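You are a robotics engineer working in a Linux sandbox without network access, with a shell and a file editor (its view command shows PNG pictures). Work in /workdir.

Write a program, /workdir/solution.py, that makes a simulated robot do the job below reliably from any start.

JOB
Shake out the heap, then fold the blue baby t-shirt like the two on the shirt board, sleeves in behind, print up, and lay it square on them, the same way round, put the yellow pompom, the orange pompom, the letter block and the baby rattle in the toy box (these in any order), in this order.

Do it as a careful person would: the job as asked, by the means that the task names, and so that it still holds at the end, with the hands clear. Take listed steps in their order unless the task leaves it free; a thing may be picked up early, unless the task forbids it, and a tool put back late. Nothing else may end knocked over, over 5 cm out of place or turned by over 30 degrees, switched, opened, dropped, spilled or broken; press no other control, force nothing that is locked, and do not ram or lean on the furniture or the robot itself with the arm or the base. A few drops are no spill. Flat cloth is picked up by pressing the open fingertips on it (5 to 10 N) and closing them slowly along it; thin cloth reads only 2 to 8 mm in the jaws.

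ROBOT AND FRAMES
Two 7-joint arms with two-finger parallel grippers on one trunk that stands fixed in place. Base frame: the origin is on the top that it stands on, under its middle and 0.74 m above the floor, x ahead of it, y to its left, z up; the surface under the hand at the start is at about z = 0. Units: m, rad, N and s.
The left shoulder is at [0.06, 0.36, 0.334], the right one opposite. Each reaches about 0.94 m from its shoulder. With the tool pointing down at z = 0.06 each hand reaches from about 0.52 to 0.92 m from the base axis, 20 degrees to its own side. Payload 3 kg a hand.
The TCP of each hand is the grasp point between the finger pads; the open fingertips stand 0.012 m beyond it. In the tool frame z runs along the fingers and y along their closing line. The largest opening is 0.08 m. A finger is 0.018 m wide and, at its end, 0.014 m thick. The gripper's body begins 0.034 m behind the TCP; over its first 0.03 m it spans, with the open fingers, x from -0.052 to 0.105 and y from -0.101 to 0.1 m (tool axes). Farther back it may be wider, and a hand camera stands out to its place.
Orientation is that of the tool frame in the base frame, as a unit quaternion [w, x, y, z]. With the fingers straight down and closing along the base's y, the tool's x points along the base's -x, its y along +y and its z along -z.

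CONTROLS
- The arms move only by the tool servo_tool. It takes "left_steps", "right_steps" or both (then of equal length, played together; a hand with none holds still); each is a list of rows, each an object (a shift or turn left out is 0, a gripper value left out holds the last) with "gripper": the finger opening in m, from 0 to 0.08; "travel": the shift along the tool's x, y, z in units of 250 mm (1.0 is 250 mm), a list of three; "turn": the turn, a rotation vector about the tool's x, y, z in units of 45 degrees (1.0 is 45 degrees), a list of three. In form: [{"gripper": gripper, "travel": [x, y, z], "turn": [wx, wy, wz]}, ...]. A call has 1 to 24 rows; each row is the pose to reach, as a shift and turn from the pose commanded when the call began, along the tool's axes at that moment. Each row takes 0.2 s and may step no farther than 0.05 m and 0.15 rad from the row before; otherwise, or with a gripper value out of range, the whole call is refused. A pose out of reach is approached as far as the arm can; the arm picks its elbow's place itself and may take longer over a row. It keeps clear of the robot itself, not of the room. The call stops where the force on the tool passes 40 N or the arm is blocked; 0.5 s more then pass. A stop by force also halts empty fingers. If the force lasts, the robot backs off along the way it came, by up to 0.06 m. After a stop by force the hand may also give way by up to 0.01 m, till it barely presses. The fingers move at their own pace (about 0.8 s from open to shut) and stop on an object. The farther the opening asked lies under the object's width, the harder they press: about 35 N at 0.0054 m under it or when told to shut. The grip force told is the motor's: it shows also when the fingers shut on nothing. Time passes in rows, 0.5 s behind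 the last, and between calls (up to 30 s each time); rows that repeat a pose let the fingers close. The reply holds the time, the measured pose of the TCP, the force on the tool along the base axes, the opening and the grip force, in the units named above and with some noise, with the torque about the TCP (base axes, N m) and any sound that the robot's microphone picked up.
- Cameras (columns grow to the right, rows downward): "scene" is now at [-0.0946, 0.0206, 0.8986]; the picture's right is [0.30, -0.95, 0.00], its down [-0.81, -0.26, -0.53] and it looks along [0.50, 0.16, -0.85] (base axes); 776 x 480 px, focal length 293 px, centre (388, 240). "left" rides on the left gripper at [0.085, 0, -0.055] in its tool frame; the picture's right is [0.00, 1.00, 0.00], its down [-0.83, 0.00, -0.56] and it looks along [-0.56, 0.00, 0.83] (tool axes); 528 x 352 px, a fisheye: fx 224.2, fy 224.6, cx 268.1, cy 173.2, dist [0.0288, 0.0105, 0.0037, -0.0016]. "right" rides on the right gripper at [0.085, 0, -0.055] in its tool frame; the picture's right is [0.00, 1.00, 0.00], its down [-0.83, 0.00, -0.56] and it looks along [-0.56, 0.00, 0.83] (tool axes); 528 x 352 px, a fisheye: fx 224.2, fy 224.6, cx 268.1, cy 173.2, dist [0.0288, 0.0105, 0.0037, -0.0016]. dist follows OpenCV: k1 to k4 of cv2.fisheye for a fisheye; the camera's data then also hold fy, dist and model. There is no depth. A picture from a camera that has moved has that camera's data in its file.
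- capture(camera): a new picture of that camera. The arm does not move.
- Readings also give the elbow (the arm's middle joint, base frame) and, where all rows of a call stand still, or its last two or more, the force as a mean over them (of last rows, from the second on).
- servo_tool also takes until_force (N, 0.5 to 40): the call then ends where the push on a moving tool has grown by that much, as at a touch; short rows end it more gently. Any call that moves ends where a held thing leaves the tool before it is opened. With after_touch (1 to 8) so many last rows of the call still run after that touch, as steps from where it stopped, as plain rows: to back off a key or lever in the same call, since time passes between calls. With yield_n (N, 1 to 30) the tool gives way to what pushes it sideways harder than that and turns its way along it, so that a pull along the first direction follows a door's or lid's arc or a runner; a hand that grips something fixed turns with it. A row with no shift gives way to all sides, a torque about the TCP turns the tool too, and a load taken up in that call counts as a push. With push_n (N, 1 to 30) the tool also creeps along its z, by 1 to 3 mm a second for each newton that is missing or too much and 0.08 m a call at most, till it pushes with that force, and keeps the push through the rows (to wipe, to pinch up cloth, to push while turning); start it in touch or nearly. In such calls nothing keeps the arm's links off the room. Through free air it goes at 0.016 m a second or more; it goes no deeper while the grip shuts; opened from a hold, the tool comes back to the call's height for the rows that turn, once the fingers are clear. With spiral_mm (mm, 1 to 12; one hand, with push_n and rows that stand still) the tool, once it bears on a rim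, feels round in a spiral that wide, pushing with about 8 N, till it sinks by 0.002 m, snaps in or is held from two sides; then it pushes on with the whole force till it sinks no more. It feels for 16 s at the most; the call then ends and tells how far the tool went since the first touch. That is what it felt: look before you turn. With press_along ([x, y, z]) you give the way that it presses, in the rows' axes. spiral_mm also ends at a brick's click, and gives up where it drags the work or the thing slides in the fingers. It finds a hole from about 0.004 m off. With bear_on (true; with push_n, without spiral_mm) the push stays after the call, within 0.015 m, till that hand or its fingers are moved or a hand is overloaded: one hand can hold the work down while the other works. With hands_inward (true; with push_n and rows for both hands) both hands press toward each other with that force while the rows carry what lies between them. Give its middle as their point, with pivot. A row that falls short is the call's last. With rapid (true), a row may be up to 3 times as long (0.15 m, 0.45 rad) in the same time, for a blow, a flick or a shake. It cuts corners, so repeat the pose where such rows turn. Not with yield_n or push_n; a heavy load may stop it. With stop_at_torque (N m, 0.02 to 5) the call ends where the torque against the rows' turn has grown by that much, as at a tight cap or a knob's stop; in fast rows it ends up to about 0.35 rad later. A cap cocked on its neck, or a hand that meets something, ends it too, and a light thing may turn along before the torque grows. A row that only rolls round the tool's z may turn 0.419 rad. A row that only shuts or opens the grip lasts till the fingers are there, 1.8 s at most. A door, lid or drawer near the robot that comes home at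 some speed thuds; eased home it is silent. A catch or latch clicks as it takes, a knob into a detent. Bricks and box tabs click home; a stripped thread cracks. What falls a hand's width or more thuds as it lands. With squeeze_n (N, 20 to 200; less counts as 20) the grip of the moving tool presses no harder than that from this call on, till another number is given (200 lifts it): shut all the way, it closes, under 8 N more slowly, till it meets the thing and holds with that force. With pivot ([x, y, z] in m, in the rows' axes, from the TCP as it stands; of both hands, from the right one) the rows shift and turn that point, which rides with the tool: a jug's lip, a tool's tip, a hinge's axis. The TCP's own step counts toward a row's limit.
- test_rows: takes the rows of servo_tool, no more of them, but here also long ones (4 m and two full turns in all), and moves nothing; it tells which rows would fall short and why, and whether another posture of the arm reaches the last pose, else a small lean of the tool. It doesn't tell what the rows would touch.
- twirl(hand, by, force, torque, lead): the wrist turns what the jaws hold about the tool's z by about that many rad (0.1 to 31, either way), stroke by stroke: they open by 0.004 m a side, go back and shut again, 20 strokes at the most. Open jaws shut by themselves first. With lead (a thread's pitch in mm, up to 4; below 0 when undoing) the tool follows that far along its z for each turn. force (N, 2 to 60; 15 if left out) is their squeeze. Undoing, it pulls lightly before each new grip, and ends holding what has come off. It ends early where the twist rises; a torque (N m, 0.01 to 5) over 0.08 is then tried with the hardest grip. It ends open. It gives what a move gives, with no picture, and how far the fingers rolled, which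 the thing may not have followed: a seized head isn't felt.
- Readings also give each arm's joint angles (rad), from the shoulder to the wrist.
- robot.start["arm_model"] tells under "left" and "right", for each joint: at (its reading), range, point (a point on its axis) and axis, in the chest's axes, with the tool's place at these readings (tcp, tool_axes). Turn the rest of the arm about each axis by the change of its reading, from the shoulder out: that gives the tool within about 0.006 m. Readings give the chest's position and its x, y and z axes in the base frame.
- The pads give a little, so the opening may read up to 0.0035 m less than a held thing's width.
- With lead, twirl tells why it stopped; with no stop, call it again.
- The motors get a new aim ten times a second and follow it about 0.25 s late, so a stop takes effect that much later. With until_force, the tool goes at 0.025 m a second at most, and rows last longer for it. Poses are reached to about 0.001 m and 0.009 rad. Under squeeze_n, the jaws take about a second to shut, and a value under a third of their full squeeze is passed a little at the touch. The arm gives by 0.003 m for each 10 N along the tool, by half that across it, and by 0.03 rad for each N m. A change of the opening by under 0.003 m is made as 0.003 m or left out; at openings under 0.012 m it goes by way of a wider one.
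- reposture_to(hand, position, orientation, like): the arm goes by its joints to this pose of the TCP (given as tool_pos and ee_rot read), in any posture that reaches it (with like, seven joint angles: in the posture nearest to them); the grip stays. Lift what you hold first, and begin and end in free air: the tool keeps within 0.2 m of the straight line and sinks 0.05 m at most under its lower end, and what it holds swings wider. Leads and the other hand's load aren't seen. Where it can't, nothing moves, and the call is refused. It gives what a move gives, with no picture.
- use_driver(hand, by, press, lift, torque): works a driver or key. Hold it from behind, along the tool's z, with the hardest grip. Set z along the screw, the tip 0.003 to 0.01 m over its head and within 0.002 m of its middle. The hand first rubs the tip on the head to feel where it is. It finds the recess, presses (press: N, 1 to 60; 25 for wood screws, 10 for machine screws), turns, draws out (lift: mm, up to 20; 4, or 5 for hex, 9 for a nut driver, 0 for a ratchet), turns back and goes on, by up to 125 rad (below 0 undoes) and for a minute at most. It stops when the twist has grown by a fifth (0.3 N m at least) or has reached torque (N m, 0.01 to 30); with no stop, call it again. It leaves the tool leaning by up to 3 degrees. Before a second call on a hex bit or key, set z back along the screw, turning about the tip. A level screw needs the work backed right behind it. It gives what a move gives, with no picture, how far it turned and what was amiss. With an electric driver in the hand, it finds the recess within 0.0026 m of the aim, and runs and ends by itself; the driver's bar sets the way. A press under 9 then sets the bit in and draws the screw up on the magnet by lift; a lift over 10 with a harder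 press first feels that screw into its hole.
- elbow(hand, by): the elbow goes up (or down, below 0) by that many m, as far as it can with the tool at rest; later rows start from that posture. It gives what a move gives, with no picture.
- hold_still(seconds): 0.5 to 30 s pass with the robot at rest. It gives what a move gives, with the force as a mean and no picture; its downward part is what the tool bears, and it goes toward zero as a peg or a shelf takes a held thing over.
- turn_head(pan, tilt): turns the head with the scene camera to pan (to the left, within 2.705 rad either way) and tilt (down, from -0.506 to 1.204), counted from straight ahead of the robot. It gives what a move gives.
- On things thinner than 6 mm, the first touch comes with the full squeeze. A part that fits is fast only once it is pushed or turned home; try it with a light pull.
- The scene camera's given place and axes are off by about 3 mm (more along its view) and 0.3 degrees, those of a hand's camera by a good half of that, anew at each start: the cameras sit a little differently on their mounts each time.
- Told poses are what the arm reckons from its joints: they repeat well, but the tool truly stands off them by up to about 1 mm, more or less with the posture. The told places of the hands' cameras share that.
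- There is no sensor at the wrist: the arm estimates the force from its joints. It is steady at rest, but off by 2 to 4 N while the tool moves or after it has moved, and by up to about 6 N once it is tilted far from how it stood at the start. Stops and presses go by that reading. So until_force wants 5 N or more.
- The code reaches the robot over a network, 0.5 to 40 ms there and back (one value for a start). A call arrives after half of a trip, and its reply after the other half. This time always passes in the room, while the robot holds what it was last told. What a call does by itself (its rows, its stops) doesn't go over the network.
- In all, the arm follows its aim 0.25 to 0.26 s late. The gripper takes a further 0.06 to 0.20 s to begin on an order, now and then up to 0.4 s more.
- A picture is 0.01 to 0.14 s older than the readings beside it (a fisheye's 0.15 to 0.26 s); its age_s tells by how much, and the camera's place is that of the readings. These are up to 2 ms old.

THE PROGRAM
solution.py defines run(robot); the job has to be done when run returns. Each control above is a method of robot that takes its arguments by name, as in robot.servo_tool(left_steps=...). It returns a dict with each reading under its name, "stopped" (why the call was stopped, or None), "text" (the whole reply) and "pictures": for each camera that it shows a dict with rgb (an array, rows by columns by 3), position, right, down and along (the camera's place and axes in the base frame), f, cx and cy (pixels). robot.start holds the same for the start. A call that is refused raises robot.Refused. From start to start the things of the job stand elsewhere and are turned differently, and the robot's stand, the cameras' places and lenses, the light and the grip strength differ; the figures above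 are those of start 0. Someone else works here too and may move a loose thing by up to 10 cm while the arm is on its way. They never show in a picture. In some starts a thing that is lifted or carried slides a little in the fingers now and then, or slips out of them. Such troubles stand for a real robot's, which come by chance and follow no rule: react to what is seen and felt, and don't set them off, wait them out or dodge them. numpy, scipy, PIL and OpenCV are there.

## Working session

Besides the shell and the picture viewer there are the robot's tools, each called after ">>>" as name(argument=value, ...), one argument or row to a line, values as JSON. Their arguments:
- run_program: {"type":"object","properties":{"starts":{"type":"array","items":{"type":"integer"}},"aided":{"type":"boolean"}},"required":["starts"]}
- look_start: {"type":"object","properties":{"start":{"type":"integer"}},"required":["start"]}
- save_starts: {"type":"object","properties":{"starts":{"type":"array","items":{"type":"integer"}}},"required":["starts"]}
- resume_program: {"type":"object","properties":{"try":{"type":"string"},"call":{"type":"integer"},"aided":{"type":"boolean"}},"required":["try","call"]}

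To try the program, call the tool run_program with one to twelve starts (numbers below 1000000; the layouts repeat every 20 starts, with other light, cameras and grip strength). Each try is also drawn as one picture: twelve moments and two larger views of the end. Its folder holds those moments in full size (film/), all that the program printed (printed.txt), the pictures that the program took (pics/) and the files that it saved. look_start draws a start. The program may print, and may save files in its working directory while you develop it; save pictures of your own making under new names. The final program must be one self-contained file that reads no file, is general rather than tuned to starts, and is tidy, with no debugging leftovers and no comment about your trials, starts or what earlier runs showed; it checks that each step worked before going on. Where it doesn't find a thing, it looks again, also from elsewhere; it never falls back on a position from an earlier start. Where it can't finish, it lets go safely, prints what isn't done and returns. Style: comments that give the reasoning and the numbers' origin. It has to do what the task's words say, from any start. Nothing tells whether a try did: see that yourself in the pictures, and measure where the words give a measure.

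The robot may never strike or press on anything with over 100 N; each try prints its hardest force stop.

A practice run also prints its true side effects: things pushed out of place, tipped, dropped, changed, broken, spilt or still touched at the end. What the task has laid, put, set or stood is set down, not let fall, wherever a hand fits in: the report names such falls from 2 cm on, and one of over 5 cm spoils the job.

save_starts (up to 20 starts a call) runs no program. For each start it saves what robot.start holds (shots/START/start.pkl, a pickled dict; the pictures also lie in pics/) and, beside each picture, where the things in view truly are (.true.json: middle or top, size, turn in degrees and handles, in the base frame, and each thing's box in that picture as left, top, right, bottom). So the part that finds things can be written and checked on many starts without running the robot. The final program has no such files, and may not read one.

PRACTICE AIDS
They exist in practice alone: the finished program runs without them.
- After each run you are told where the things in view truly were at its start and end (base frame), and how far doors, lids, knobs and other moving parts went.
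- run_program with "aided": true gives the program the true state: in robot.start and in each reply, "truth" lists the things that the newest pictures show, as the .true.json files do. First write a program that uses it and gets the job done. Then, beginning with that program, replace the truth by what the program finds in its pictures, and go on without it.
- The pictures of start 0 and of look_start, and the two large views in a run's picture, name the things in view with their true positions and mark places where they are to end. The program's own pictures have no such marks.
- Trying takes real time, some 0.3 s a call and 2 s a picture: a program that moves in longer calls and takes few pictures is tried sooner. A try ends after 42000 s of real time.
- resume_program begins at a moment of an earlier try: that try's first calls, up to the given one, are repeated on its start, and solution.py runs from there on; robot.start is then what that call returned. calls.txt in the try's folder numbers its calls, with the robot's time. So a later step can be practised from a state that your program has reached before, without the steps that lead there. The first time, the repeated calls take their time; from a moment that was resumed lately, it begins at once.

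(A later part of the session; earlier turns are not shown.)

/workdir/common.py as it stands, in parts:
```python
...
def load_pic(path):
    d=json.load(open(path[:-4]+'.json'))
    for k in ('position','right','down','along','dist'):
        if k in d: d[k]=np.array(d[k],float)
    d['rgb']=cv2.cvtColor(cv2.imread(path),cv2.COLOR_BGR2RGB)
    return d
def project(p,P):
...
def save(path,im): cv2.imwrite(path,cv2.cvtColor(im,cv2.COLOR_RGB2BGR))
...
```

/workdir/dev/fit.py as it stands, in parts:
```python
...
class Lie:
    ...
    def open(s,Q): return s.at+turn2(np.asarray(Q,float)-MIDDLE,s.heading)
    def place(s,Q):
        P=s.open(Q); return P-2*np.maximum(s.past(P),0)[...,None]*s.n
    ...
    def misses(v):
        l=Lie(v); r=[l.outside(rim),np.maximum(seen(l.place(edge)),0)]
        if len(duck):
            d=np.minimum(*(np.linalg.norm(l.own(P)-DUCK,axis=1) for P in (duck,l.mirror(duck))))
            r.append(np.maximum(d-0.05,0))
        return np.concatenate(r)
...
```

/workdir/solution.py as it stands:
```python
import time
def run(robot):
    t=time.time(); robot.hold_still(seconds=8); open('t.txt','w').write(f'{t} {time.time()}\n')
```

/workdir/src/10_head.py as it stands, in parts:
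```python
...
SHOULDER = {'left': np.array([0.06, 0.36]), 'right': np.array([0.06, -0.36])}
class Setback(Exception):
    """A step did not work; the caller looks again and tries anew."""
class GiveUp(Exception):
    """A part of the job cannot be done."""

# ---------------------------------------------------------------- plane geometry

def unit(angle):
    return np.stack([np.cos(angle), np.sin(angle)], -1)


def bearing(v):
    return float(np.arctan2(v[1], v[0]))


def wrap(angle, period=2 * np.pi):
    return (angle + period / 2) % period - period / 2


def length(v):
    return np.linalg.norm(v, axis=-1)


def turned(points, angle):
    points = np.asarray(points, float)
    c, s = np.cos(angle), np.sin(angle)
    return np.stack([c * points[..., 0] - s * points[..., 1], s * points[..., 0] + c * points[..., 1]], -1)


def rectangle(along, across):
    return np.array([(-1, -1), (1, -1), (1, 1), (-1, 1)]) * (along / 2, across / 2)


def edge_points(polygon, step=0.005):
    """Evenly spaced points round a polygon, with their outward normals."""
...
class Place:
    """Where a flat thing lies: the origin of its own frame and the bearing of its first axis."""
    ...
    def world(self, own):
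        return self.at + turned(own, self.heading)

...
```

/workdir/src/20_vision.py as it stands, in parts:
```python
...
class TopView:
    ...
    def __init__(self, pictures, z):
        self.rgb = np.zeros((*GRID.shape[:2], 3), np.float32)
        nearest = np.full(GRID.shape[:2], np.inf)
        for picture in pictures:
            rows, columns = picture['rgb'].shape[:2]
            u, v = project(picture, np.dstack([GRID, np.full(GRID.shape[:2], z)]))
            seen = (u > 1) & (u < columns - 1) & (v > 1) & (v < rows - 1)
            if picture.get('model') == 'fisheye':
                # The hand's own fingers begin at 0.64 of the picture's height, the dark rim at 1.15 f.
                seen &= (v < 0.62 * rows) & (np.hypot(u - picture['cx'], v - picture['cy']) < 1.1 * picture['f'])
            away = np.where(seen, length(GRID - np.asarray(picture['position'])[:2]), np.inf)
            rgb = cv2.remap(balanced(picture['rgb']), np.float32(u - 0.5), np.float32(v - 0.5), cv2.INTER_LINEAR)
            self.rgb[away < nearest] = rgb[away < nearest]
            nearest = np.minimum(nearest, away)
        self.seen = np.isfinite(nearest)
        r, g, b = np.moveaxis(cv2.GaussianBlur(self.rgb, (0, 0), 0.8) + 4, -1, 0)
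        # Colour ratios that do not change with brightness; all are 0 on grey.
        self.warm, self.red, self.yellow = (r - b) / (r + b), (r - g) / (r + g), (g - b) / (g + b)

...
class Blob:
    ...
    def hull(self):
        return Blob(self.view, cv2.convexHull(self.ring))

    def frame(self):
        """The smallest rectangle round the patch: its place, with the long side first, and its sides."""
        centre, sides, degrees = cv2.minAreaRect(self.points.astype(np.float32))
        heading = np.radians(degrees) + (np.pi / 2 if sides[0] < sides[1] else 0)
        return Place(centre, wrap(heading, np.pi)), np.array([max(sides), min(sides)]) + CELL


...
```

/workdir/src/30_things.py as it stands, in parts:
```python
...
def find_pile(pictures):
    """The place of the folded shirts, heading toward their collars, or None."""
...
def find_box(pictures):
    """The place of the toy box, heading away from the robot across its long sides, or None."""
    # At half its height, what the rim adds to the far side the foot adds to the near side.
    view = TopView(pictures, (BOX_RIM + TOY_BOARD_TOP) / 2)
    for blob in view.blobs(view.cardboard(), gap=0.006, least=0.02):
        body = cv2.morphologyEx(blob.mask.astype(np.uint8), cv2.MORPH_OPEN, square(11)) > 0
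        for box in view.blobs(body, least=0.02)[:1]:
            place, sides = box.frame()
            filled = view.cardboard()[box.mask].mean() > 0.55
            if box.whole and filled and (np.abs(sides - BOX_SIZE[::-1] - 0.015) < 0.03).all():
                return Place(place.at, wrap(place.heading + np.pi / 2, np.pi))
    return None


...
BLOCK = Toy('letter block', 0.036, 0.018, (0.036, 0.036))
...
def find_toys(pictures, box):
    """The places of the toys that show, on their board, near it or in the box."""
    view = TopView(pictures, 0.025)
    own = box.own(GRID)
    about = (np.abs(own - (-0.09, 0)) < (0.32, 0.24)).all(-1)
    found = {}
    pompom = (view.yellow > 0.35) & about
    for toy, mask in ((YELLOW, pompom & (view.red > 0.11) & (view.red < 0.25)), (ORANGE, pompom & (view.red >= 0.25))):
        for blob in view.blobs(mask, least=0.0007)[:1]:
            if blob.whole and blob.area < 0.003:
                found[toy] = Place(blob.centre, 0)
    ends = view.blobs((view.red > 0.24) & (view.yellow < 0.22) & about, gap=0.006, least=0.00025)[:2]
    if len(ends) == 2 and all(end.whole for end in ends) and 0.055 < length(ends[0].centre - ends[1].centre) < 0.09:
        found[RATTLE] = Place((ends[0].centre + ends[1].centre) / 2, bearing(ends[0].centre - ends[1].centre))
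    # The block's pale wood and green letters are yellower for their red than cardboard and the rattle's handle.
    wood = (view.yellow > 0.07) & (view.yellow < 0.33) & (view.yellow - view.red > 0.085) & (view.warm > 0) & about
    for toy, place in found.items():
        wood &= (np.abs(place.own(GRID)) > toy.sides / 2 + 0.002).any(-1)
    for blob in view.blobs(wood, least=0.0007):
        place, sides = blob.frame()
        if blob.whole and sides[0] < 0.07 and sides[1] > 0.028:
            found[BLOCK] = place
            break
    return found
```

```bash
cd /workdir/src; python - <<'E'
s=open('20_vision.py').read()
s=s.replace("""        self.seen = np.isfinite(nearest)
""","""        self.seen, self.eye = np.isfinite(nearest), np.asarray(pictures[0]['position'])[:2]
""")
s=s.replace("""    def frame(self):""","""    def squareness(self):
        \"\"\"The bearing of a cuboid's sides, within 45 degrees of x.

        Its upright edges show along the line of sight, so rim that runs that way is left out.
        \"\"\"
        sight = (self.centre - self.view.eye) / max(length(self.centre - self.view.eye), 1e-6)
        x, y = self.normals[np.abs(self.normals @ sight) > 0.35].T
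        return float(np.angle(np.sum((x + 1j * y) ** 4)) / 4)

    def frame(self):""")
open('20_vision.py','w').write(s)
s=open('30_things.py').read()
s=s.replace("return Place(place.at, wrap(place.heading + np.pi / 2, np.pi))","return Place(place.at, wrap(place.heading, np.pi / 2))")
s=s.replace("found[BLOCK] = place","found[BLOCK] = Place(blob.centre, blob.hull().squareness())")
open('30_things.py','w').write(s)
E
cat > 40_rig.py <<'E'


# ---------------------------------------------------------------- moving

STRAIGHT_DOWN = np.diag([-1.0, 1.0, -1.0])
FINGERTIP = 0.012       # the fingertips stand this far beyond the TCP


class Pose:
    """A hand pointing down: TCP, the bearing toward which its camera looks, and the lean of its top.

    The jaws close across that bearing. `grip` None keeps the opening.
    """

    def __init__(self, at, z, facing, grip=None, lean=(0, 0)):
        self.at, self.z, self.facing = np.array(at, float), float(z), float(facing)
        self.grip, self.lean = grip, np.array(lean, float)

    def but(self, **changes):
        return Pose(**{**vars(self), **changes})

    def axes(self):
        tip = Rotation.from_rotvec([-self.lean[1], self.lean[0], 0]) * Rotation.from_rotvec([0, 0, self.facing])
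        return tip.as_matrix() @ STRAIGHT_DOWN


def wrist_middle(hand, at):
    """The facing at which the last joint stands in the middle of its range of 2.9 rad either way."""
    return bearing(at - SHOULDER[hand]) + (-np.pi / 4 if hand == 'left' else np.pi / 4)


def wrist_turn(hand, pose):
    return wrap(pose.facing - wrist_middle(hand, pose.at))


def facing_for(hand, at, closing, like=None):
    """Of the two facings that close the jaws along a bearing, the one nearer to `like` or to mid-range."""
    middle = wrist_middle(hand, at)
    like = middle if like is None else like
    options = [f for f in (closing - np.pi / 2, closing + np.pi / 2) if abs(wrap(f - middle)) < 2.55]
    return min(options, key=lambda f: abs(wrap(f - like)))


class Rig:
    """The robot, commanded by lists of poses for one hand or both."""

    def __init__(self, robot):
        self.robot, self.state = robot, robot.start

    def call(self, tool, **arguments):
        try:
            reply = getattr(self.robot, tool)(**arguments)
        except self.robot.Refused as refusal:
            raise Setback(f'{tool} was refused: {refusal}') from refusal
        if 'left_tool_pos' in reply:
            self.state = reply
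        return reply

    def picture(self, camera):
        return self.call('capture', camera=camera)['pictures'][camera]

    def opening(self, hand):
        return self.state[hand + '_gripper_width']

    def measured(self, hand):
        w, x, y, z = self.state[hand + '_ee_rot']
        return np.array(self.state[hand + '_tool_pos'], float), Rotation.from_quat([x, y, z, w]).as_matrix()

    def pose(self, hand):
        tcp, axes = self.measured(hand)
        top = -axes[:2, 2]
        lean = top * np.arcsin(min(length(top), 1)) / max(length(top), 1e-9)
        level = Rotation.from_rotvec([lean[1], -lean[0], 0]).as_matrix() @ axes
        return Pose(tcp[:2], tcp[2], bearing(-level[:2, 0]), lean=lean)

    def paths(self, goals, step, turn):
        """Poses from where the hands are through their goals, in step with each other.

        A wrist turns through the middle of its range, never across the gap between its ends.
        """
        goals = {hand: [poses] if isinstance(poses, Pose) else poses for hand, poses in goals.items()}
        last, paths = {hand: self.pose(hand) for hand in goals}, {hand: [] for hand in goals}
        for stage in zip(*goals.values()):
            legs, count = [], 1
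            for hand, b in zip(goals, stage):
                a = last[hand]
                swing = wrap(wrist_middle(hand, b.at) - wrist_middle(hand, a.at)) + wrist_turn(hand, b) - wrist_turn(hand, a)
                count = max(count, np.hypot(length(b.at - a.at), b.z - a.z) / step,
                            np.hypot(swing, length(b.lean - a.lean)) / turn)
                legs.append((hand, a, b, swing))
                last[hand] = b
            for hand, a, b, swing in legs:
                paths[hand] += [Pose(a.at + t * (b.at - a.at), a.z + t * (b.z - a.z), a.facing + t * swing, b.grip,
                                     a.lean + t * (b.lean - a.lean))
                                for t in np.linspace(0, 1, int(np.ceil(count)) + 1)[1:]]
        return paths

    def rows(self, hand, poses):
        """Poses as the servo's rows: along the tool's axes, in units of 0.25 m and 45 degrees."""
        tcp, axes = self.measured(hand)
        return [{'travel': (axes.T @ (np.r_[pose.at, pose.z] - tcp) / 0.25).tolist(),
                 'turn': (Rotation.from_matrix(axes.T @ pose.axes()).as_rotvec() / (np.pi / 4)).tolist(),
                 **({} if pose.grip is None else {'gripper': float(pose.grip)})} for pose in poses]

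    def reaches(self, goals):
        """Whether the arms can go through these poses without meeting a limit or each other."""
        paths = self.paths(goals, step=0.3, turn=0.8)
        count = len(next(iter(paths.values())))
        keep = np.unique(np.linspace(0, count - 1, 24).round().astype(int))
        rows = {hand + '_steps': self.rows(hand, [path[k] for k in keep]) for hand, path in paths.items()}
        return 'every row is in reach' in self.call('test_rows', **rows)['text']

    def play(self, paths, **options):
        """Send rows, 24 to a call; gives the reason if the robot stopped."""
        for first in range(0, len(next(iter(paths.values()))), 24):
            rows = {hand + '_steps': self.rows(hand, path[first:first + 24]) for hand, path in paths.items()}
            stopped = self.call('servo_tool', **rows, **options)['stopped']
            if stopped:
                return stopped
        return None

    def move(self, goals, step=0.04, rest=0):
        """Go through the goals. The steps stay a little under the servo's limits of 0.05 m and 0.15 rad."""
        paths = {hand: path + path[-1:] * rest for hand, path in self.paths(goals, step, 0.125).items()}
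        stopped = self.play(paths)
        for hand, path in paths.items():
            if stopped or length(self.measured(hand)[0] - np.r_[path[-1].at, path[-1].z]) > 0.02:
                raise Setback(f'the {hand} hand did not get where it was sent: {stopped}')

    def feel_down(self, goals):
        """Lower the hands to their goals or to the first touch; 6 N is just over the reading's error."""
        return bool(self.play(self.paths(goals, 0.01, 0.1), until_force=6))

    def grip(self, openings, **options):
        self.call('servo_tool', **{hand + '_steps': [{'gripper': float(v)}] for hand, v in openings.items()}, **options)
E
cat > ../dev/log.py <<'E'


# ---- development only
import time, json, os
_LOG = open('log.txt', 'a'); _T0 = time.time()
try: LANE = int(os.getcwd().split('start')[-1])
except ValueError: LANE = 0
np.set_printoptions(precision=3, suppress=True, linewidth=200)
def note(*a): print(*a, file=_LOG, flush=True)
_call = Rig.call
_N = [0]
def _logged(self, tool, **kw):
    r = _call(self, tool, **kw); _N[0] += 1; l = self.state
    if tool == 'capture':
        note(f"   #{_N[0]} pic {kw['camera']}")
        for t in r.get('truth', []) or []:
            if 'blue' in t['name']: note('      truth', json.dumps({k: t[k] for k in t if k not in ('name', 'box')}).replace(' ', ''))
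    elif tool == 'test_rows':
        if 'every row' not in r['text']: note(f'   #{_N[0]} test:', r['text'][:230].replace('\n', ' '))
    else:
        hs = [h for h in HANDS if h + '_steps' in kw] or HANDS
        note(f"   #{_N[0]} [{time.time()-_T0:.0f}s t={l['t']:.1f}]", tool if tool != 'servo_tool' else len(kw[hs[0] + '_steps']), *[k for k in kw if 'steps' not in k],
             ' '.join(f"{h[0]}:{np.round(l[h+'_tool_pos'],3).tolist()} Fz{l[h+'_force'][2]:.0f} w{l[h+'_gripper_width']*1000:.1f} g{l[h+'_grip_force']:.0f}".replace(', ', ',') for h in hs), (l['stopped'] or '')[:110])
    return r
Rig.call = _logged
E
cat > ../dev/e5.py <<'E'
def run(robot):
    g=Rig(robot)
    g.move({'left':Pose((0.35,0.35),0.3,-0.8,0.04),'right':Pose((0.38,-0.4),0.3,0.6,0.04)})
    note(g.state['left_elbow'],g.state['right_elbow'],g.state['left_joint angles'],g.state['right_joint angles'])
    Rig.call=_call
    if LANE==0:
      for sep in (0.19,0.22):
        for lean in (0,0.2):
          for c in ((0.42,0.08),(0.42,-0.08),(0.42,-0.25),(0.3,-0.08),(0.56,-0.08)):
            out=''
            for a in np.radians(np.arange(-15,196,15)):
                u=unit(a); c=np.array(c)
                G={'left':[Pose(c+u*sep/2,z,a+np.pi,lean=u*lean) for z in (0.2,0.015)],'right':[Pose(c-u*sep/2,z,a,lean=-u*lean) for z in (0.2,0.015)]}
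                out+='o' if g.reaches(G) else '.'
            note(sep,lean,c,out)
    if LANE==1:
      for r in (0.19,0.21,0.23,0.25,0.27):
        for z in (0.012,0.07):
          out=''
          for face in (np.pi/2,-np.pi/2,0,np.pi):
            for lean in (0,0.1,0.2,0.3,0.45):
                d=-0.2; at=SHOULDER['right']+unit(d)*r
                out+='o' if g.reaches({'right':[Pose(at+unit(d)*0.2,0.25,d+face),Pose(at,z,d+face,lean=unit(d)*lean)]}) else '.'
            out+=' '
          note(r,z,out)
      for at in ((0.19,0.07),(0.19,0.2),(0.2,0.31),(0.24,0.36),(0.34,0.34),(0.45,0.32),(0.52,0.31),(0.55,0.35)):
        out=''
        for h in HANDS:
          for f in np.radians(np.arange(-180,180,45)):
            out+='o' if g.reaches({h:[Pose(at,0.15,f),Pose(at,0.028,f)]}) else '.'
          out+=' '
        note(at,out)
      g.move({'right':Pose((0.38,-0.4),0.3,-1.3)}); g.move({'right':Pose((0.38,-0.4),0.3,3.2)})
      note(g.pose('right').facing,g.state['right_joint angles'])
      g.grip({'right':0}); note(g.opening('right'),g.state['right_grip_force'],g.state['t'])
E
cd ..; python t_things.py | cut -c1-150 | grep -o ' b [^|]*' | tr '\n' ' '; cat src/[1-4]*.py dev/log.py dev/e5.py > solution.py
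```

```text
 b -2,-1/-21  b NONE  b -3,-1/-11   b 0,3/4   b NONE   b 4,6/3   b 5,4/-26  b 11,2/-19   b -2,7/4   b -7,-0/-22  b -11,3/-21   b 1,0/3   b -2,11/-11   b -0,3/4   b -5,-5/28   b -3,1/-6   b -1,3/1   b 4,7/4   b -6,1/-24   b 1,7/11   b 3,6/-16   b 1,6/9   b 1,1/-12  b NONE   b 1,5/6   b -1,-1/-11  b -3,0/22  b NONE   b 4,3/4   b 2,-2/-21   b -1,4/10   b -2,1/-20 
```

>>> run_program(
  starts=[0,1],
  aided=true,
)

```text
start 0: the program ran to its end; ended at 6 s after 301 calls; force stops 0; side effects: none; picture: runs/008_start0/film.png
truly, at the start (base frame, m): blue baby t-shirt middle [0.462, -0.074, 0.03], its own corners (two of the hem, then the upper outer ends) [[0.477, -0.103, 0.001], [0.414, -0.128, 0.002], [0.385, -0.109, 0.001], [0.524, -0.022, 0.001]], the middle of its top edge [0.426, -0.087, 0.034], 22% lying open; pompom middle [0.229, 0.216, 0.028], turned 178.0 degrees; toy box top [0.472, 0.168, 0.01], turned -92.0 degrees; pompom middle [0.245, 0.13, 0.028], turned -92.0 degrees; letter block middle [0.339, 0.235, 0.024], turned -84.0 degrees; baby rattle middle [0.335, 0.131, 0.021], turned -98.0 degrees; light switch rocker middle [0.786, 0.4, 0.453], turned to 7.0 degrees (shut -7.0, open 7.0); toy box middle [0.472, 0.168, 0.031], turned -92.0 degrees; toy board middle [0.382, 0.171, 0.003], turned -92.0 degrees; sewing tub middle [0.678, 0.201, 0.035], turned -90.0 degrees
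truly, at the end (base frame, m): blue baby t-shirt middle [0.462, -0.074, 0.03], its own corners (two of the hem, then the upper outer ends) [[0.477, -0.103, 0.001], [0.414, -0.128, 0.002], [0.385, -0.109, 0.001], [0.524, -0.022, 0.001]], the middle of its top edge [0.426, -0.087, 0.034], 22% lying open; pompom middle [0.229, 0.216, 0.028], turned 178.0 degrees; toy box top [0.472, 0.168, 0.01], turned -92.0 degrees; pompom middle [0.245, 0.13, 0.028], turned -92.0 degrees; letter block middle [0.339, 0.235, 0.024], turned -84.0 degrees; baby rattle middle [0.335, 0.131, 0.021], turned -98.0 degrees; folded baby t-shirt middle [0.449, -0.544, 0.036], turned -87.0 degrees; folded baby t-shirt middle [0.456, -0.542, 0.016], turned -89.0 degrees; shirt board middle [0.453, -0.541, 0.003], turned -88.0 degrees; toy board middle [0.382, 0.171, 0.003], turned -92.0 degrees; toy box middle [0.472, 0.168, 0.031], turned -92.0 degrees
truly, parts that move: light switch rocker turns from -7 (shut) to 7 (open) degrees: 7 at the start, 7 to 7 on the way, 7 at the end

start 1: the program ran to its end; ended at 25 s after 333 calls; force stops 0; side effects: none; picture: runs/008_start1/film.png
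truly, at the start (base frame, m): blue baby t-shirt middle [0.462, -0.074, 0.03], its own corners (two of the hem, then the upper outer ends) [[0.477, -0.103, 0.001], [0.414, -0.128, 0.002], [0.385, -0.109, 0.001], [0.524, -0.021, 0.001]], the middle of its top edge [0.426, -0.087, 0.034], 22% lying open; pompom middle [0.246, 0.216, 0.028], turned -87.0 degrees; toy box top [0.474, 0.176, 0.01], turned -87.0 degrees; pompom middle [0.251, 0.121, 0.028], turned -87.0 degrees; letter block middle [0.336, 0.232, 0.024], turned -79.0 degrees; baby rattle middle [0.341, 0.128, 0.021], turned -93.0 degrees; toy box middle [0.474, 0.176, 0.031], turned -87.0 degrees; sewing tub middle [0.679, 0.18, 0.035], turned -90.0 degrees; light switch rocker middle [0.785, 0.4, 0.453], turned to 7.0 degrees (shut -7.0, open 7.0); toy board middle [0.384, 0.172, 0.003], turned -87.0 degrees
truly, at the end (base frame, m): blue baby t-shirt middle [0.462, -0.074, 0.03], its own corners (two of the hem, then the upper outer ends) [[0.477, -0.103, 0.001], [0.414, -0.128, 0.002], [0.385, -0.109, 0.001], [0.524, -0.021, 0.001]], the middle of its top edge [0.426, -0.087, 0.034], 22% lying open; pompom middle [0.246, 0.216, 0.028], turned -87.0 degrees; toy box top [0.474, 0.176, 0.01], turned -87.0 degrees; pompom middle [0.251, 0.121, 0.028], turned -87.0 degrees; letter block middle [0.336, 0.232, 0.024], turned -79.0 degrees; baby rattle middle [0.341, 0.128, 0.021], turned -93.0 degrees; folded baby t-shirt middle [0.463, -0.451, 0.036], turned -98.0 degrees; folded baby t-shirt middle [0.468, -0.457, 0.016], turned -100.0 degrees; shirt board middle [0.467, -0.449, 0.003], turned -99.0 degrees; toy board middle [0.384, 0.172, 0.003], turned -87.0 degrees; toy box middle [0.474, 0.176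, 0.031], turned -87.0 degrees
truly, parts that move: light switch rocker turns from -7 (shut) to 7 (open) degrees: 7 at the start, 7 to 7 on the way, 7 at the end
```

```bash
cd /workdir; cat runs/008_start0/log.txt | cut -c1-200; cat runs/008_start1/log.txt | tail -n +3 | cut -c1-200
```

```text
   #1 [7s t=3.3] 10 l:[0.35,0.35,0.3] Fz-0 w39.9 g0 r:[0.381,-0.399,0.3] Fz1 w39.9 g0 
[-0.117, 0.378, 0.608] [-0.082, -0.4251, 0.6209] [0.079, -0.829, -0.044, 2.873, -0.038, 1.096, -0.731] [0.243, -0.731, -0.358, 2.784, -0.271, 1.073, -0.496]
0.19 0 [0.42 0.08] .oooooooooo..o.
0.19 0 [ 0.42 -0.08] .ooooooooo.....
0.19 0 [ 0.42 -0.25] .....oo...o....
0.19 0 [ 0.3  -0.08] ooooooooooo....
0.19 0 [ 0.56 -0.08] .oooooooooo..o.
0.19 0.2 [0.42 0.08] ooooooooooooooo
0.19 0.2 [ 0.42 -0.08] ooooooooooooooo
0.19 0.2 [ 0.42 -0.25] .....oooooooooo
0.19 0.2 [ 0.3  -0.08] o.o....oooooooo
0.19 0.2 [ 0.56 -0.08] oooooooooooooo.
0.22 0 [0.42 0.08] ooooooooooooo..
0.22 0 [ 0.42 -0.08] ooooooooooooo..
0.22 0 [ 0.42 -0.25] oo...ooooo.....
0.22 0 [ 0.3  -0.08] ooooooooooooo..
0.22 0 [ 0.56 -0.08] ooooooooooo....
0.22 0.2 [0.42 0.08] ooooooooooooooo
0.22 0.2 [ 0.42 -0.08] ooooooooooooooo
0.22 0.2 [ 0.42 -0.25] .....oooooooooo
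0.22 0.2 [ 0.3  -0.08] o......oooooooo
0.22 0.2 [ 0.56 -0.08] .ooooooooooooo.
0.19 0.012 ..ooo ..ooo ...oo ....o 
0.19 0.07 ...oo ...oo ...oo ....o 
0.21 0.012 ooooo ooooo ooooo ...oo 
0.21 0.07 ..ooo ..ooo ..ooo ....o 
0.23 0.012 ooooo ooooo ooooo ..ooo 
0.23 0.07 .oooo .oooo .oooo ...oo 
0.25 0.012 ooooo ooooo ooooo ooooo 
0.25 0.07 ooooo ooooo ooooo ..ooo 
0.27 0.012 ooooo ooooo ooooo ooooo 
0.27 0.07 ooooo ooooo ooooo .oooo 
(0.19, 0.07) oooooooo o..ooooo 
(0.19, 0.2) ........ o...o.oo 
(0.2, 0.31) ........ ........ 
(0.24, 0.36) ........ ........ 
(0.34, 0.34) ..ooooo. ........ 
(0.45, 0.32) oooooooo ........ 
(0.52, 0.31) oooooooo ........ 
(0.55, 0.35) oooooooo ........ 
-3.079612502812654 [0.719, -0.965, -0.785, 2.751, -0.658, 1.257, -2.772]
0.0 17.2 24.8
```

```bash
cd /workdir; cat > /tmp/v.py <<'E'
import sys; sys.path.insert(0,'/workdir')
import common as C, numpy as np, cv2
p=C.load_pic('/workdir/start0/pics/000_right.png')
tcp=np.array([0.5292,-0.0515,0.345]); R=np.diag([-1.,1,-1])
ys=np.arange(-0.11,0.11,0.00025); zs=np.arange(-0.06,0.025,0.00025)
Y,Z=np.meshgrid(ys,zs)
P=tcp+np.stack([np.full_like(Y,0.009),Y,Z],-1)@R.T
uv=C.project(p,P).astype(np.float32)
im=cv2.remap(p['rgb'],uv[...,0]-.5,uv[...,1]-.5,cv2.INTER_CUBIC)
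for y in np.arange(-0.1,0.101,0.01):
    c=int((y+0.11)/0.00025); cv2.line(im,(c,0),(c,im.shape[0]),(255,0,0) if abs(round(y*100))%5==0 else (0,160,0),1)
for z in np.arange(-0.05,0.021,0.01):
    r=int((z+0.06)/0.00025); cv2.line(im,(0,r),(im.shape[1],r),(255,0,0) if abs(z)<1e-6 else (0,160,0),1)
C.save('/tmp/a.png',im)
E
python /tmp/v.py
```

```text
(no output)
```

View /tmp/a.png

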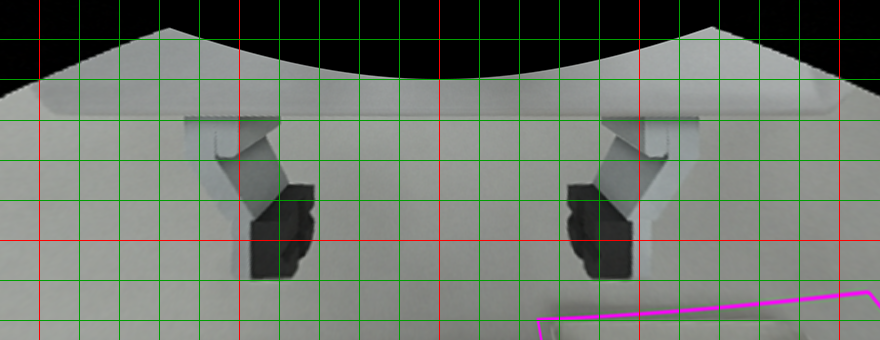

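```bash
cd /workdir/src; cat > 50_desk.py <<'E'


# ---------------------------------------------------------------- the room to work in

# The underside of a hand in tool axes: the gripper's body, and the camera standing out from it.
UNDERSIDE = np.array([(x, y, -0.034) for x in (-0.035, 0.035) for y in (-0.1, -0.05, 0, 0.05, 0.1)]
                     + [(x, y, -0.034) for x in (0.07, 0.105) for y in (-0.035, 0.035)])
# Out of the scene camera's view of the middle of the desk.
PARKED = {'left': Pose((0.38, 0.36), 0.3, -0.8, 0.04), 'right': Pose((0.42, -0.52), 0.3, 0.4, 0.04)}


def gap_to(place, sides, points):
    """How far points lie outside a rectangle (below 0: inside)."""
    over = np.abs(place.own(points)) - np.asarray(sides) / 2
    return length(np.maximum(over, 0)) + np.minimum(over.max(-1), 0)


def underside(pose):
    return np.r_[pose.at, pose.z] + UNDERSIDE @ pose.axes().T


class Desk:
    """What stands round the free middle of the desk, as blocks with a height."""

    def __init__(self, box, pile):
        self.box, self.pile = box, pile
        # The box stands at the far end of the toy board. The sewing tub, 0.2 deep and grey like the
        # desk, fills the space from there to the wall; its block is drawn wide to cover it anywhere.
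        self.toy_board = Place(box.world((-0.09, 0)), box.heading)
        self.wall = box.at[0] + 0.305
        self.blocks = [(self.toy_board, (0.35, 0.2), BOX_RIM),
                       (Place(box.at + (0.2, 0), 0), (0.2, 0.35), 0.07),
                       (pile, (0.24, 0.21), 0.006),
                       (pile, PILE_SIZE, PILE_TOP),
                       (Place((self.wall + 0.5, 0), 0), (1, 3), 2),
                       (Place((0, 0), 0), (0.18, 0.2), 2),
                       *((Place(foot, 0), (0.16, 0.18), 0.3) for foot in SHOULDER.values())]

    def room(self, points, z):
        """The gap from points at height z to the nearest block.

        Heights are known better than places, so a gap over a block counts threefold.
        """
        return np.min([np.maximum(gap_to(place, sides, points), 3 * (z - top)) for place, sides, top in self.blocks], 0)

    def hand_room(self, pose):
        points = underside(pose)
        return self.room(points[:, :2], points[:, 2]).min()

    def lane(self):
        """The y of a strip along x for laying the bunched shirt, which is up to 0.3 wide."""
        ys = np.arange(self.box.at[1], self.pile.at[1], -0.01)
        strips = np.stack(np.meshgrid(np.arange(0.25, 0.56, 0.03), ys), -1)
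        return ys[np.minimum(self.room(strips, 0).min(1), 0.175).argmax()]


def survey(rig):
    """Park the arms and find the box and the pile, from the head first and then from the hands."""
    rig.call('turn_head', pan=-0.15, tilt=1.05)
    rig.move(PARKED, rest=1)
    scene = rig.picture('scene')
    box, pile = find_box([scene]), find_pile([scene])
    for x in (0.42, 0.34, 0.5):
        if box is None:
            rig.move({'left': Pose((x, 0.32), 0.38, -np.pi / 2)}, rest=1)
            box = find_box([rig.picture('left')])
        if pile is None:
            rig.move({'right': Pose((x, -0.58), 0.42, np.pi / 2)}, rest=1)
            pile = find_pile([rig.picture('right')])
    if box is None or pile is None:
        raise GiveUp('the toy box was not found' if box is None else 'the pile of folded shirts was not found')
    return Desk(box, pile)
E
cat > 70_toys.py <<'E'


# ---------------------------------------------------------------- the toys

# Where each toy goes in the box (its axes) and the bearing along which the jaws close there. The
# fingers then have room beside every toy in turn; the pompoms, which roll, come last.
SLOTS = {RATTLE: ((0, -0.042), np.pi / 2), BLOCK: ((-0.008, 0.058), 0),
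         YELLOW: ((0.04, 0.018), np.pi / 2), ORANGE: ((-0.04, 0.018), np.pi / 2)}
BOX_INSIDE = BOX_SIZE - 0.006
CARRY_HEIGHT = 0.105    # a held toy hangs up to 0.03 under the TCP and has to clear the rim


def footprint(toy, opening, flare):
    """Points round a held toy and the fingers, with y along the closing line; fingers thicken upward."""
    fingers = edge_points(rectangle(0.018, opening + 2 * flare), 0.009)[0]
    if toy in (YELLOW, ORANGE):
        return np.vstack([fingers, toy.sides[0] / 2 * unit(np.arange(12) * np.pi / 6)])
    return np.vstack([fingers, edge_points(rectangle(*toy.sides), 0.009)[0]])


def gap_to_toys(points, toys):
    gaps = [length(points - place.at) - toy.sides[0] / 2 if toy in (YELLOW, ORANGE) else gap_to(place, toy.sides, points)
            for toy, place in toys.items()]
    return np.min([np.ones(points.shape[:-1]), *gaps], 0).min(-1)


class Toys:
    """The right hand carries the toys, since they lie too near the left arm's foot. The left one watches."""

    def __init__(self, rig, desk):
        self.rig, self.desk, self.box = rig, desk, desk.box
        self.places, self.set_down = {}, {}

    def in_box(self, place):
        return gap_to(self.box, BOX_INSIDE, place.at) < 0

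    def ground(self, place):
        if self.in_box(place):
            return BOX_FLOOR
        return TOY_BOARD_TOP if gap_to(self.desk.toy_board, (0.35, 0.2), place.at) < 0 else 0.0

    def overview(self, shift):
        """Find the box and the toys from the right hand; the other cameras fill in what it misses."""
        self.rig.move({'right': Pose(self.box.at + (-0.09, -0.15) + shift, 0.34, np.pi / 2),
                       'left': Pose(self.box.at + (-0.03, 0.33), 0.4, -np.pi / 2, lean=(0, 0.25))}, rest=1)
        box, self.places = None, {}
        for camera in ('right', 'left', 'scene'):
            pictures = [self.rig.picture(camera)]
            box = box or find_box(pictures)
            self.places = {**find_toys(pictures, box or self.box), **self.places}
            if box and len(self.places) == len(SLOTS):
                break
        if box is None:
            raise Setback('the toy box was not found')
        self.box = box
        # A toy that was felt to land in the box and shows nowhere else lies hidden behind a wall.
        for toy, own in self.set_down.items():
            self.places.setdefault(toy, Place(box.world(own.at), box.heading + own.heading))

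    def grasp_pose(self, toy):
        """The pose with most room for the fingers that the arm can reach; its opening leaves 0.01 a side."""
        place, opening = self.places[toy], toy.width + 0.022
        others = {other: at for other, at in self.places.items() if other is not toy}
        count = {RATTLE: 2, BLOCK: 4}.get(toy, 16)
        # The TCP stays high enough for the gripper's body to pass over the box's rim.
        z = self.ground(place) + max(toy.half_height, 0.021) + (0.006 if toy is BLOCK else 0)
        poses = [Pose(place.at, z, place.heading + 2 * np.pi * k / count, opening) for k in range(count)]

        def merit(pose):
            fingers = Place(pose.at, pose.facing).world(edge_points(rectangle(0.018, opening + 0.04))[0])
            walls = np.abs(gap_to(self.box, BOX_SIZE, fingers)).min()
            return min(gap_to_toys(fingers, others), walls, 0.015) - 0.002 * abs(wrist_turn('right', pose))

        for pose in sorted(poses, key=merit, reverse=True):
            if abs(wrist_turn('right', pose)) < 2.55 and self.rig.reaches({'right': [pose.but(z=0.14), pose]}):
                return pose
        raise Setback(f'the {toy.name} is out of reach')

    def pick(self, toy):
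        """Grasp a toy where the hand's own camera has just seen it; gives the pose of the grasp."""
        for _ in range(3):
            pose = self.grasp_pose(toy)
            self.rig.move({'right': pose.but(z=0.14)}, rest=1)
            seen = find_toys([self.rig.picture('right')], self.box).get(toy)
            if seen is None:
                raise Setback(f'the {toy.name} is no longer where it was seen')
            moved, self.places[toy] = length(seen.at - pose.at), seen
            askew = wrap(seen.heading - pose.facing, {RATTLE: np.pi, BLOCK: np.pi / 2}.get(toy, 1e-9))
            if moved < 0.015 and abs(askew) < 0.3:
                break
        pose = pose.but(at=seen.at, facing=pose.facing + askew)
        self.rig.move({'right': pose.but(z=0.075)})
        if self.rig.feel_down({'right': pose}) and self.rig.pose('right').z > pose.z + 0.005:
            raise Setback(f'the hand met something over the {toy.name}')
        self.rig.grip({'right': 0})
        if not 0.4 * toy.width < self.rig.opening('right') < toy.width + 0.016:
            raise Setback(f'the jaws did not get the {toy.name}')
        return pose

    def slot(self, toy, grasp):
        """Where to set the toy down: near its slot, but clear of the walls and of what is in the box."""
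        own, closing = SLOTS[toy]
        others = {other: at for other, at in self.places.items() if other is not toy and self.in_box(at)}
        spots = self.box.world(np.stack(np.meshgrid(*[np.arange(-0.064, 0.065, 0.004)] * 2), -1).reshape(-1, 2))
        options = []
        for quarter in range(4):
            facing = self.box.heading + closing + (quarter + 1) * np.pi / 2
            low, high = (spots[:, None] + turned(footprint(toy, toy.width + 0.01, flare), facing) for flare in (0.018, 0.026))
            room = np.minimum(gap_to_toys(low, others), -gap_to(self.box, BOX_INSIDE, high).max(1))
            merit = np.minimum(room, 0.007) - 0.05 * length(spots - self.box.world(own)) - 0.003 * (quarter % 2)
            pose = Pose(spots[merit.argmax()], grasp.z - self.ground(self.places[toy]) + BOX_FLOOR, facing)
            # With the camera toward the wall it would come down on the sewing tub.
            if np.cos(facing) > -0.7:
                options.append((merit.max() - 0.0005 * abs(wrist_turn('right', pose)), pose))
        for _, pose in sorted(options, key=lambda option: -option[0]):
            if abs(wrist_turn('right', pose)) < 2.55 and self.rig.reaches({'right': [pose.but(z=CARRY_HEIGHT), pose]}):
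                return pose
        raise Setback('the toy box is out of reach')

    def lower(self, pose, leeway):
        """Lower a held toy till it touches; whether that was at the height meant."""
        self.rig.feel_down({'right': pose.but(z=pose.z - 0.004, grip=None)})
        return self.rig.pose('right').z < pose.z + leeway

    def let_go(self):
        self.rig.grip({'right': min(self.rig.opening('right') + 0.012, 0.08)})
        self.rig.move({'right': self.rig.pose('right').but(z=0.14)})

    def carry(self, toy):
        self.set_down.pop(toy, None)
        watched = find_box([self.rig.picture('left')])
        grasp = self.pick(toy)
        try:
            self.rig.move({'right': grasp.but(z=CARRY_HEIGHT, grip=0)})
            pose = self.slot(toy, grasp)
            self.rig.move({'right': pose.but(z=CARRY_HEIGHT)})
            now = find_box([self.rig.picture('left')])
            if watched and now and length(now.at - watched.at) > 0.015:
                raise Setback('the toy box has been moved')
            # A toy that has slid in the fingers touches early, but by less than the rim's or another toy's height.
            if self.rig.opening('right') < 0.4 * toy.width or not self.lower(pose, 0.02):
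                raise Setback(f'the {toy.name} did not get down into the box')
        except Setback:
            if self.rig.opening('right') > 0.4 * toy.width:
                self.rig.move({'right': [self.rig.pose('right').but(z=CARRY_HEIGHT), grasp.but(z=CARRY_HEIGHT, grip=None)]})
                self.lower(grasp, 0)
            raise
        self.set_down[toy] = Place(self.box.own(pose.at), pose.facing - self.box.heading)
        self.let_go()

    def put_away(self):
        tries, missing = dict.fromkeys(SLOTS, 0), list(SLOTS)
        shifts = itertools.cycle([(0.06, -0.05), (-0.06, -0.03), (0, 0.04)])
        shift = (0, 0)
        for _ in range(4 * len(SLOTS)):
            try:
                self.overview(shift)
                missing = [toy for toy in SLOTS if toy not in self.places or not self.in_box(self.places[toy])]
                if not missing:
                    return
                shown = [toy for toy in missing if toy in self.places]
                if not shown:
                    raise Setback('a toy was not found')
                toy = min(shown, key=lambda toy: tries[toy] // 2)
                tries[toy] += 1
                self.carry(toy)
                shift = (0, 0)
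            except Setback as setback:
                report(setback)
                self.let_go()
                shift = next(shifts)
        raise GiveUp('not in the toy box: ' + ', '.join(toy.name for toy in missing))
E
python - <<'E'
s=open('10_head.py').read()
s=s.replace('''

# ---------------------------------------------------------------- plane geometry''','''

def report(setback):
    print(f'Trying again: {setback}.')


# ---------------------------------------------------------------- plane geometry''')
open('10_head.py','w').write(s)
E
cat >> ../dev/log.py <<'E'
def report(s): note('SETBACK', str(s)[:300])
E
cat > ../dev/e6.py <<'E'
def run(robot):
    g=Rig(robot); d=survey(g); note('box',d.box.at,d.box.heading,'pile',d.pile.at,d.pile.heading,'lane',d.lane())
    T=Toys(g,d)
    try:
        T.put_away(); note('done',{t.name:T.box.own(p.at) for t,p in T.places.items()})
    except GiveUp as e: note('GIVEUP',e)
    b=T.box
    # underside probe against the box's near rim, TCP over the emptied toy board
    pr={2:[(np.pi/2,0.06),(np.pi/2,0.09),(np.pi/2,0.1)],7:[(np.pi,0.06),(np.pi,0.085),(np.pi,0.1)],8:[(0,0.02),(0,0.03),(0,0.045)]}.get(LANE,[])
    for f,dist in pr:
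        p=Pose(b.world((-0.075-dist+0.003,0)),0.02,f+b.heading,0.0)
        g.move({'right':[p.but(z=0.15),p.but(z=0.05)]}); g.feel_down({'right':p.but(z=0.008)}); note('PROBE',f,dist,g.pose('right').z); g.move({'right':p.but(z=0.15)})
E
cd ..; cat src/[1-5]*.py src/70*.py dev/log.py dev/e6.py > solution.py; python -c "import ast;ast.parse(open('solution.py').read())"
```

```text
(no output)
```

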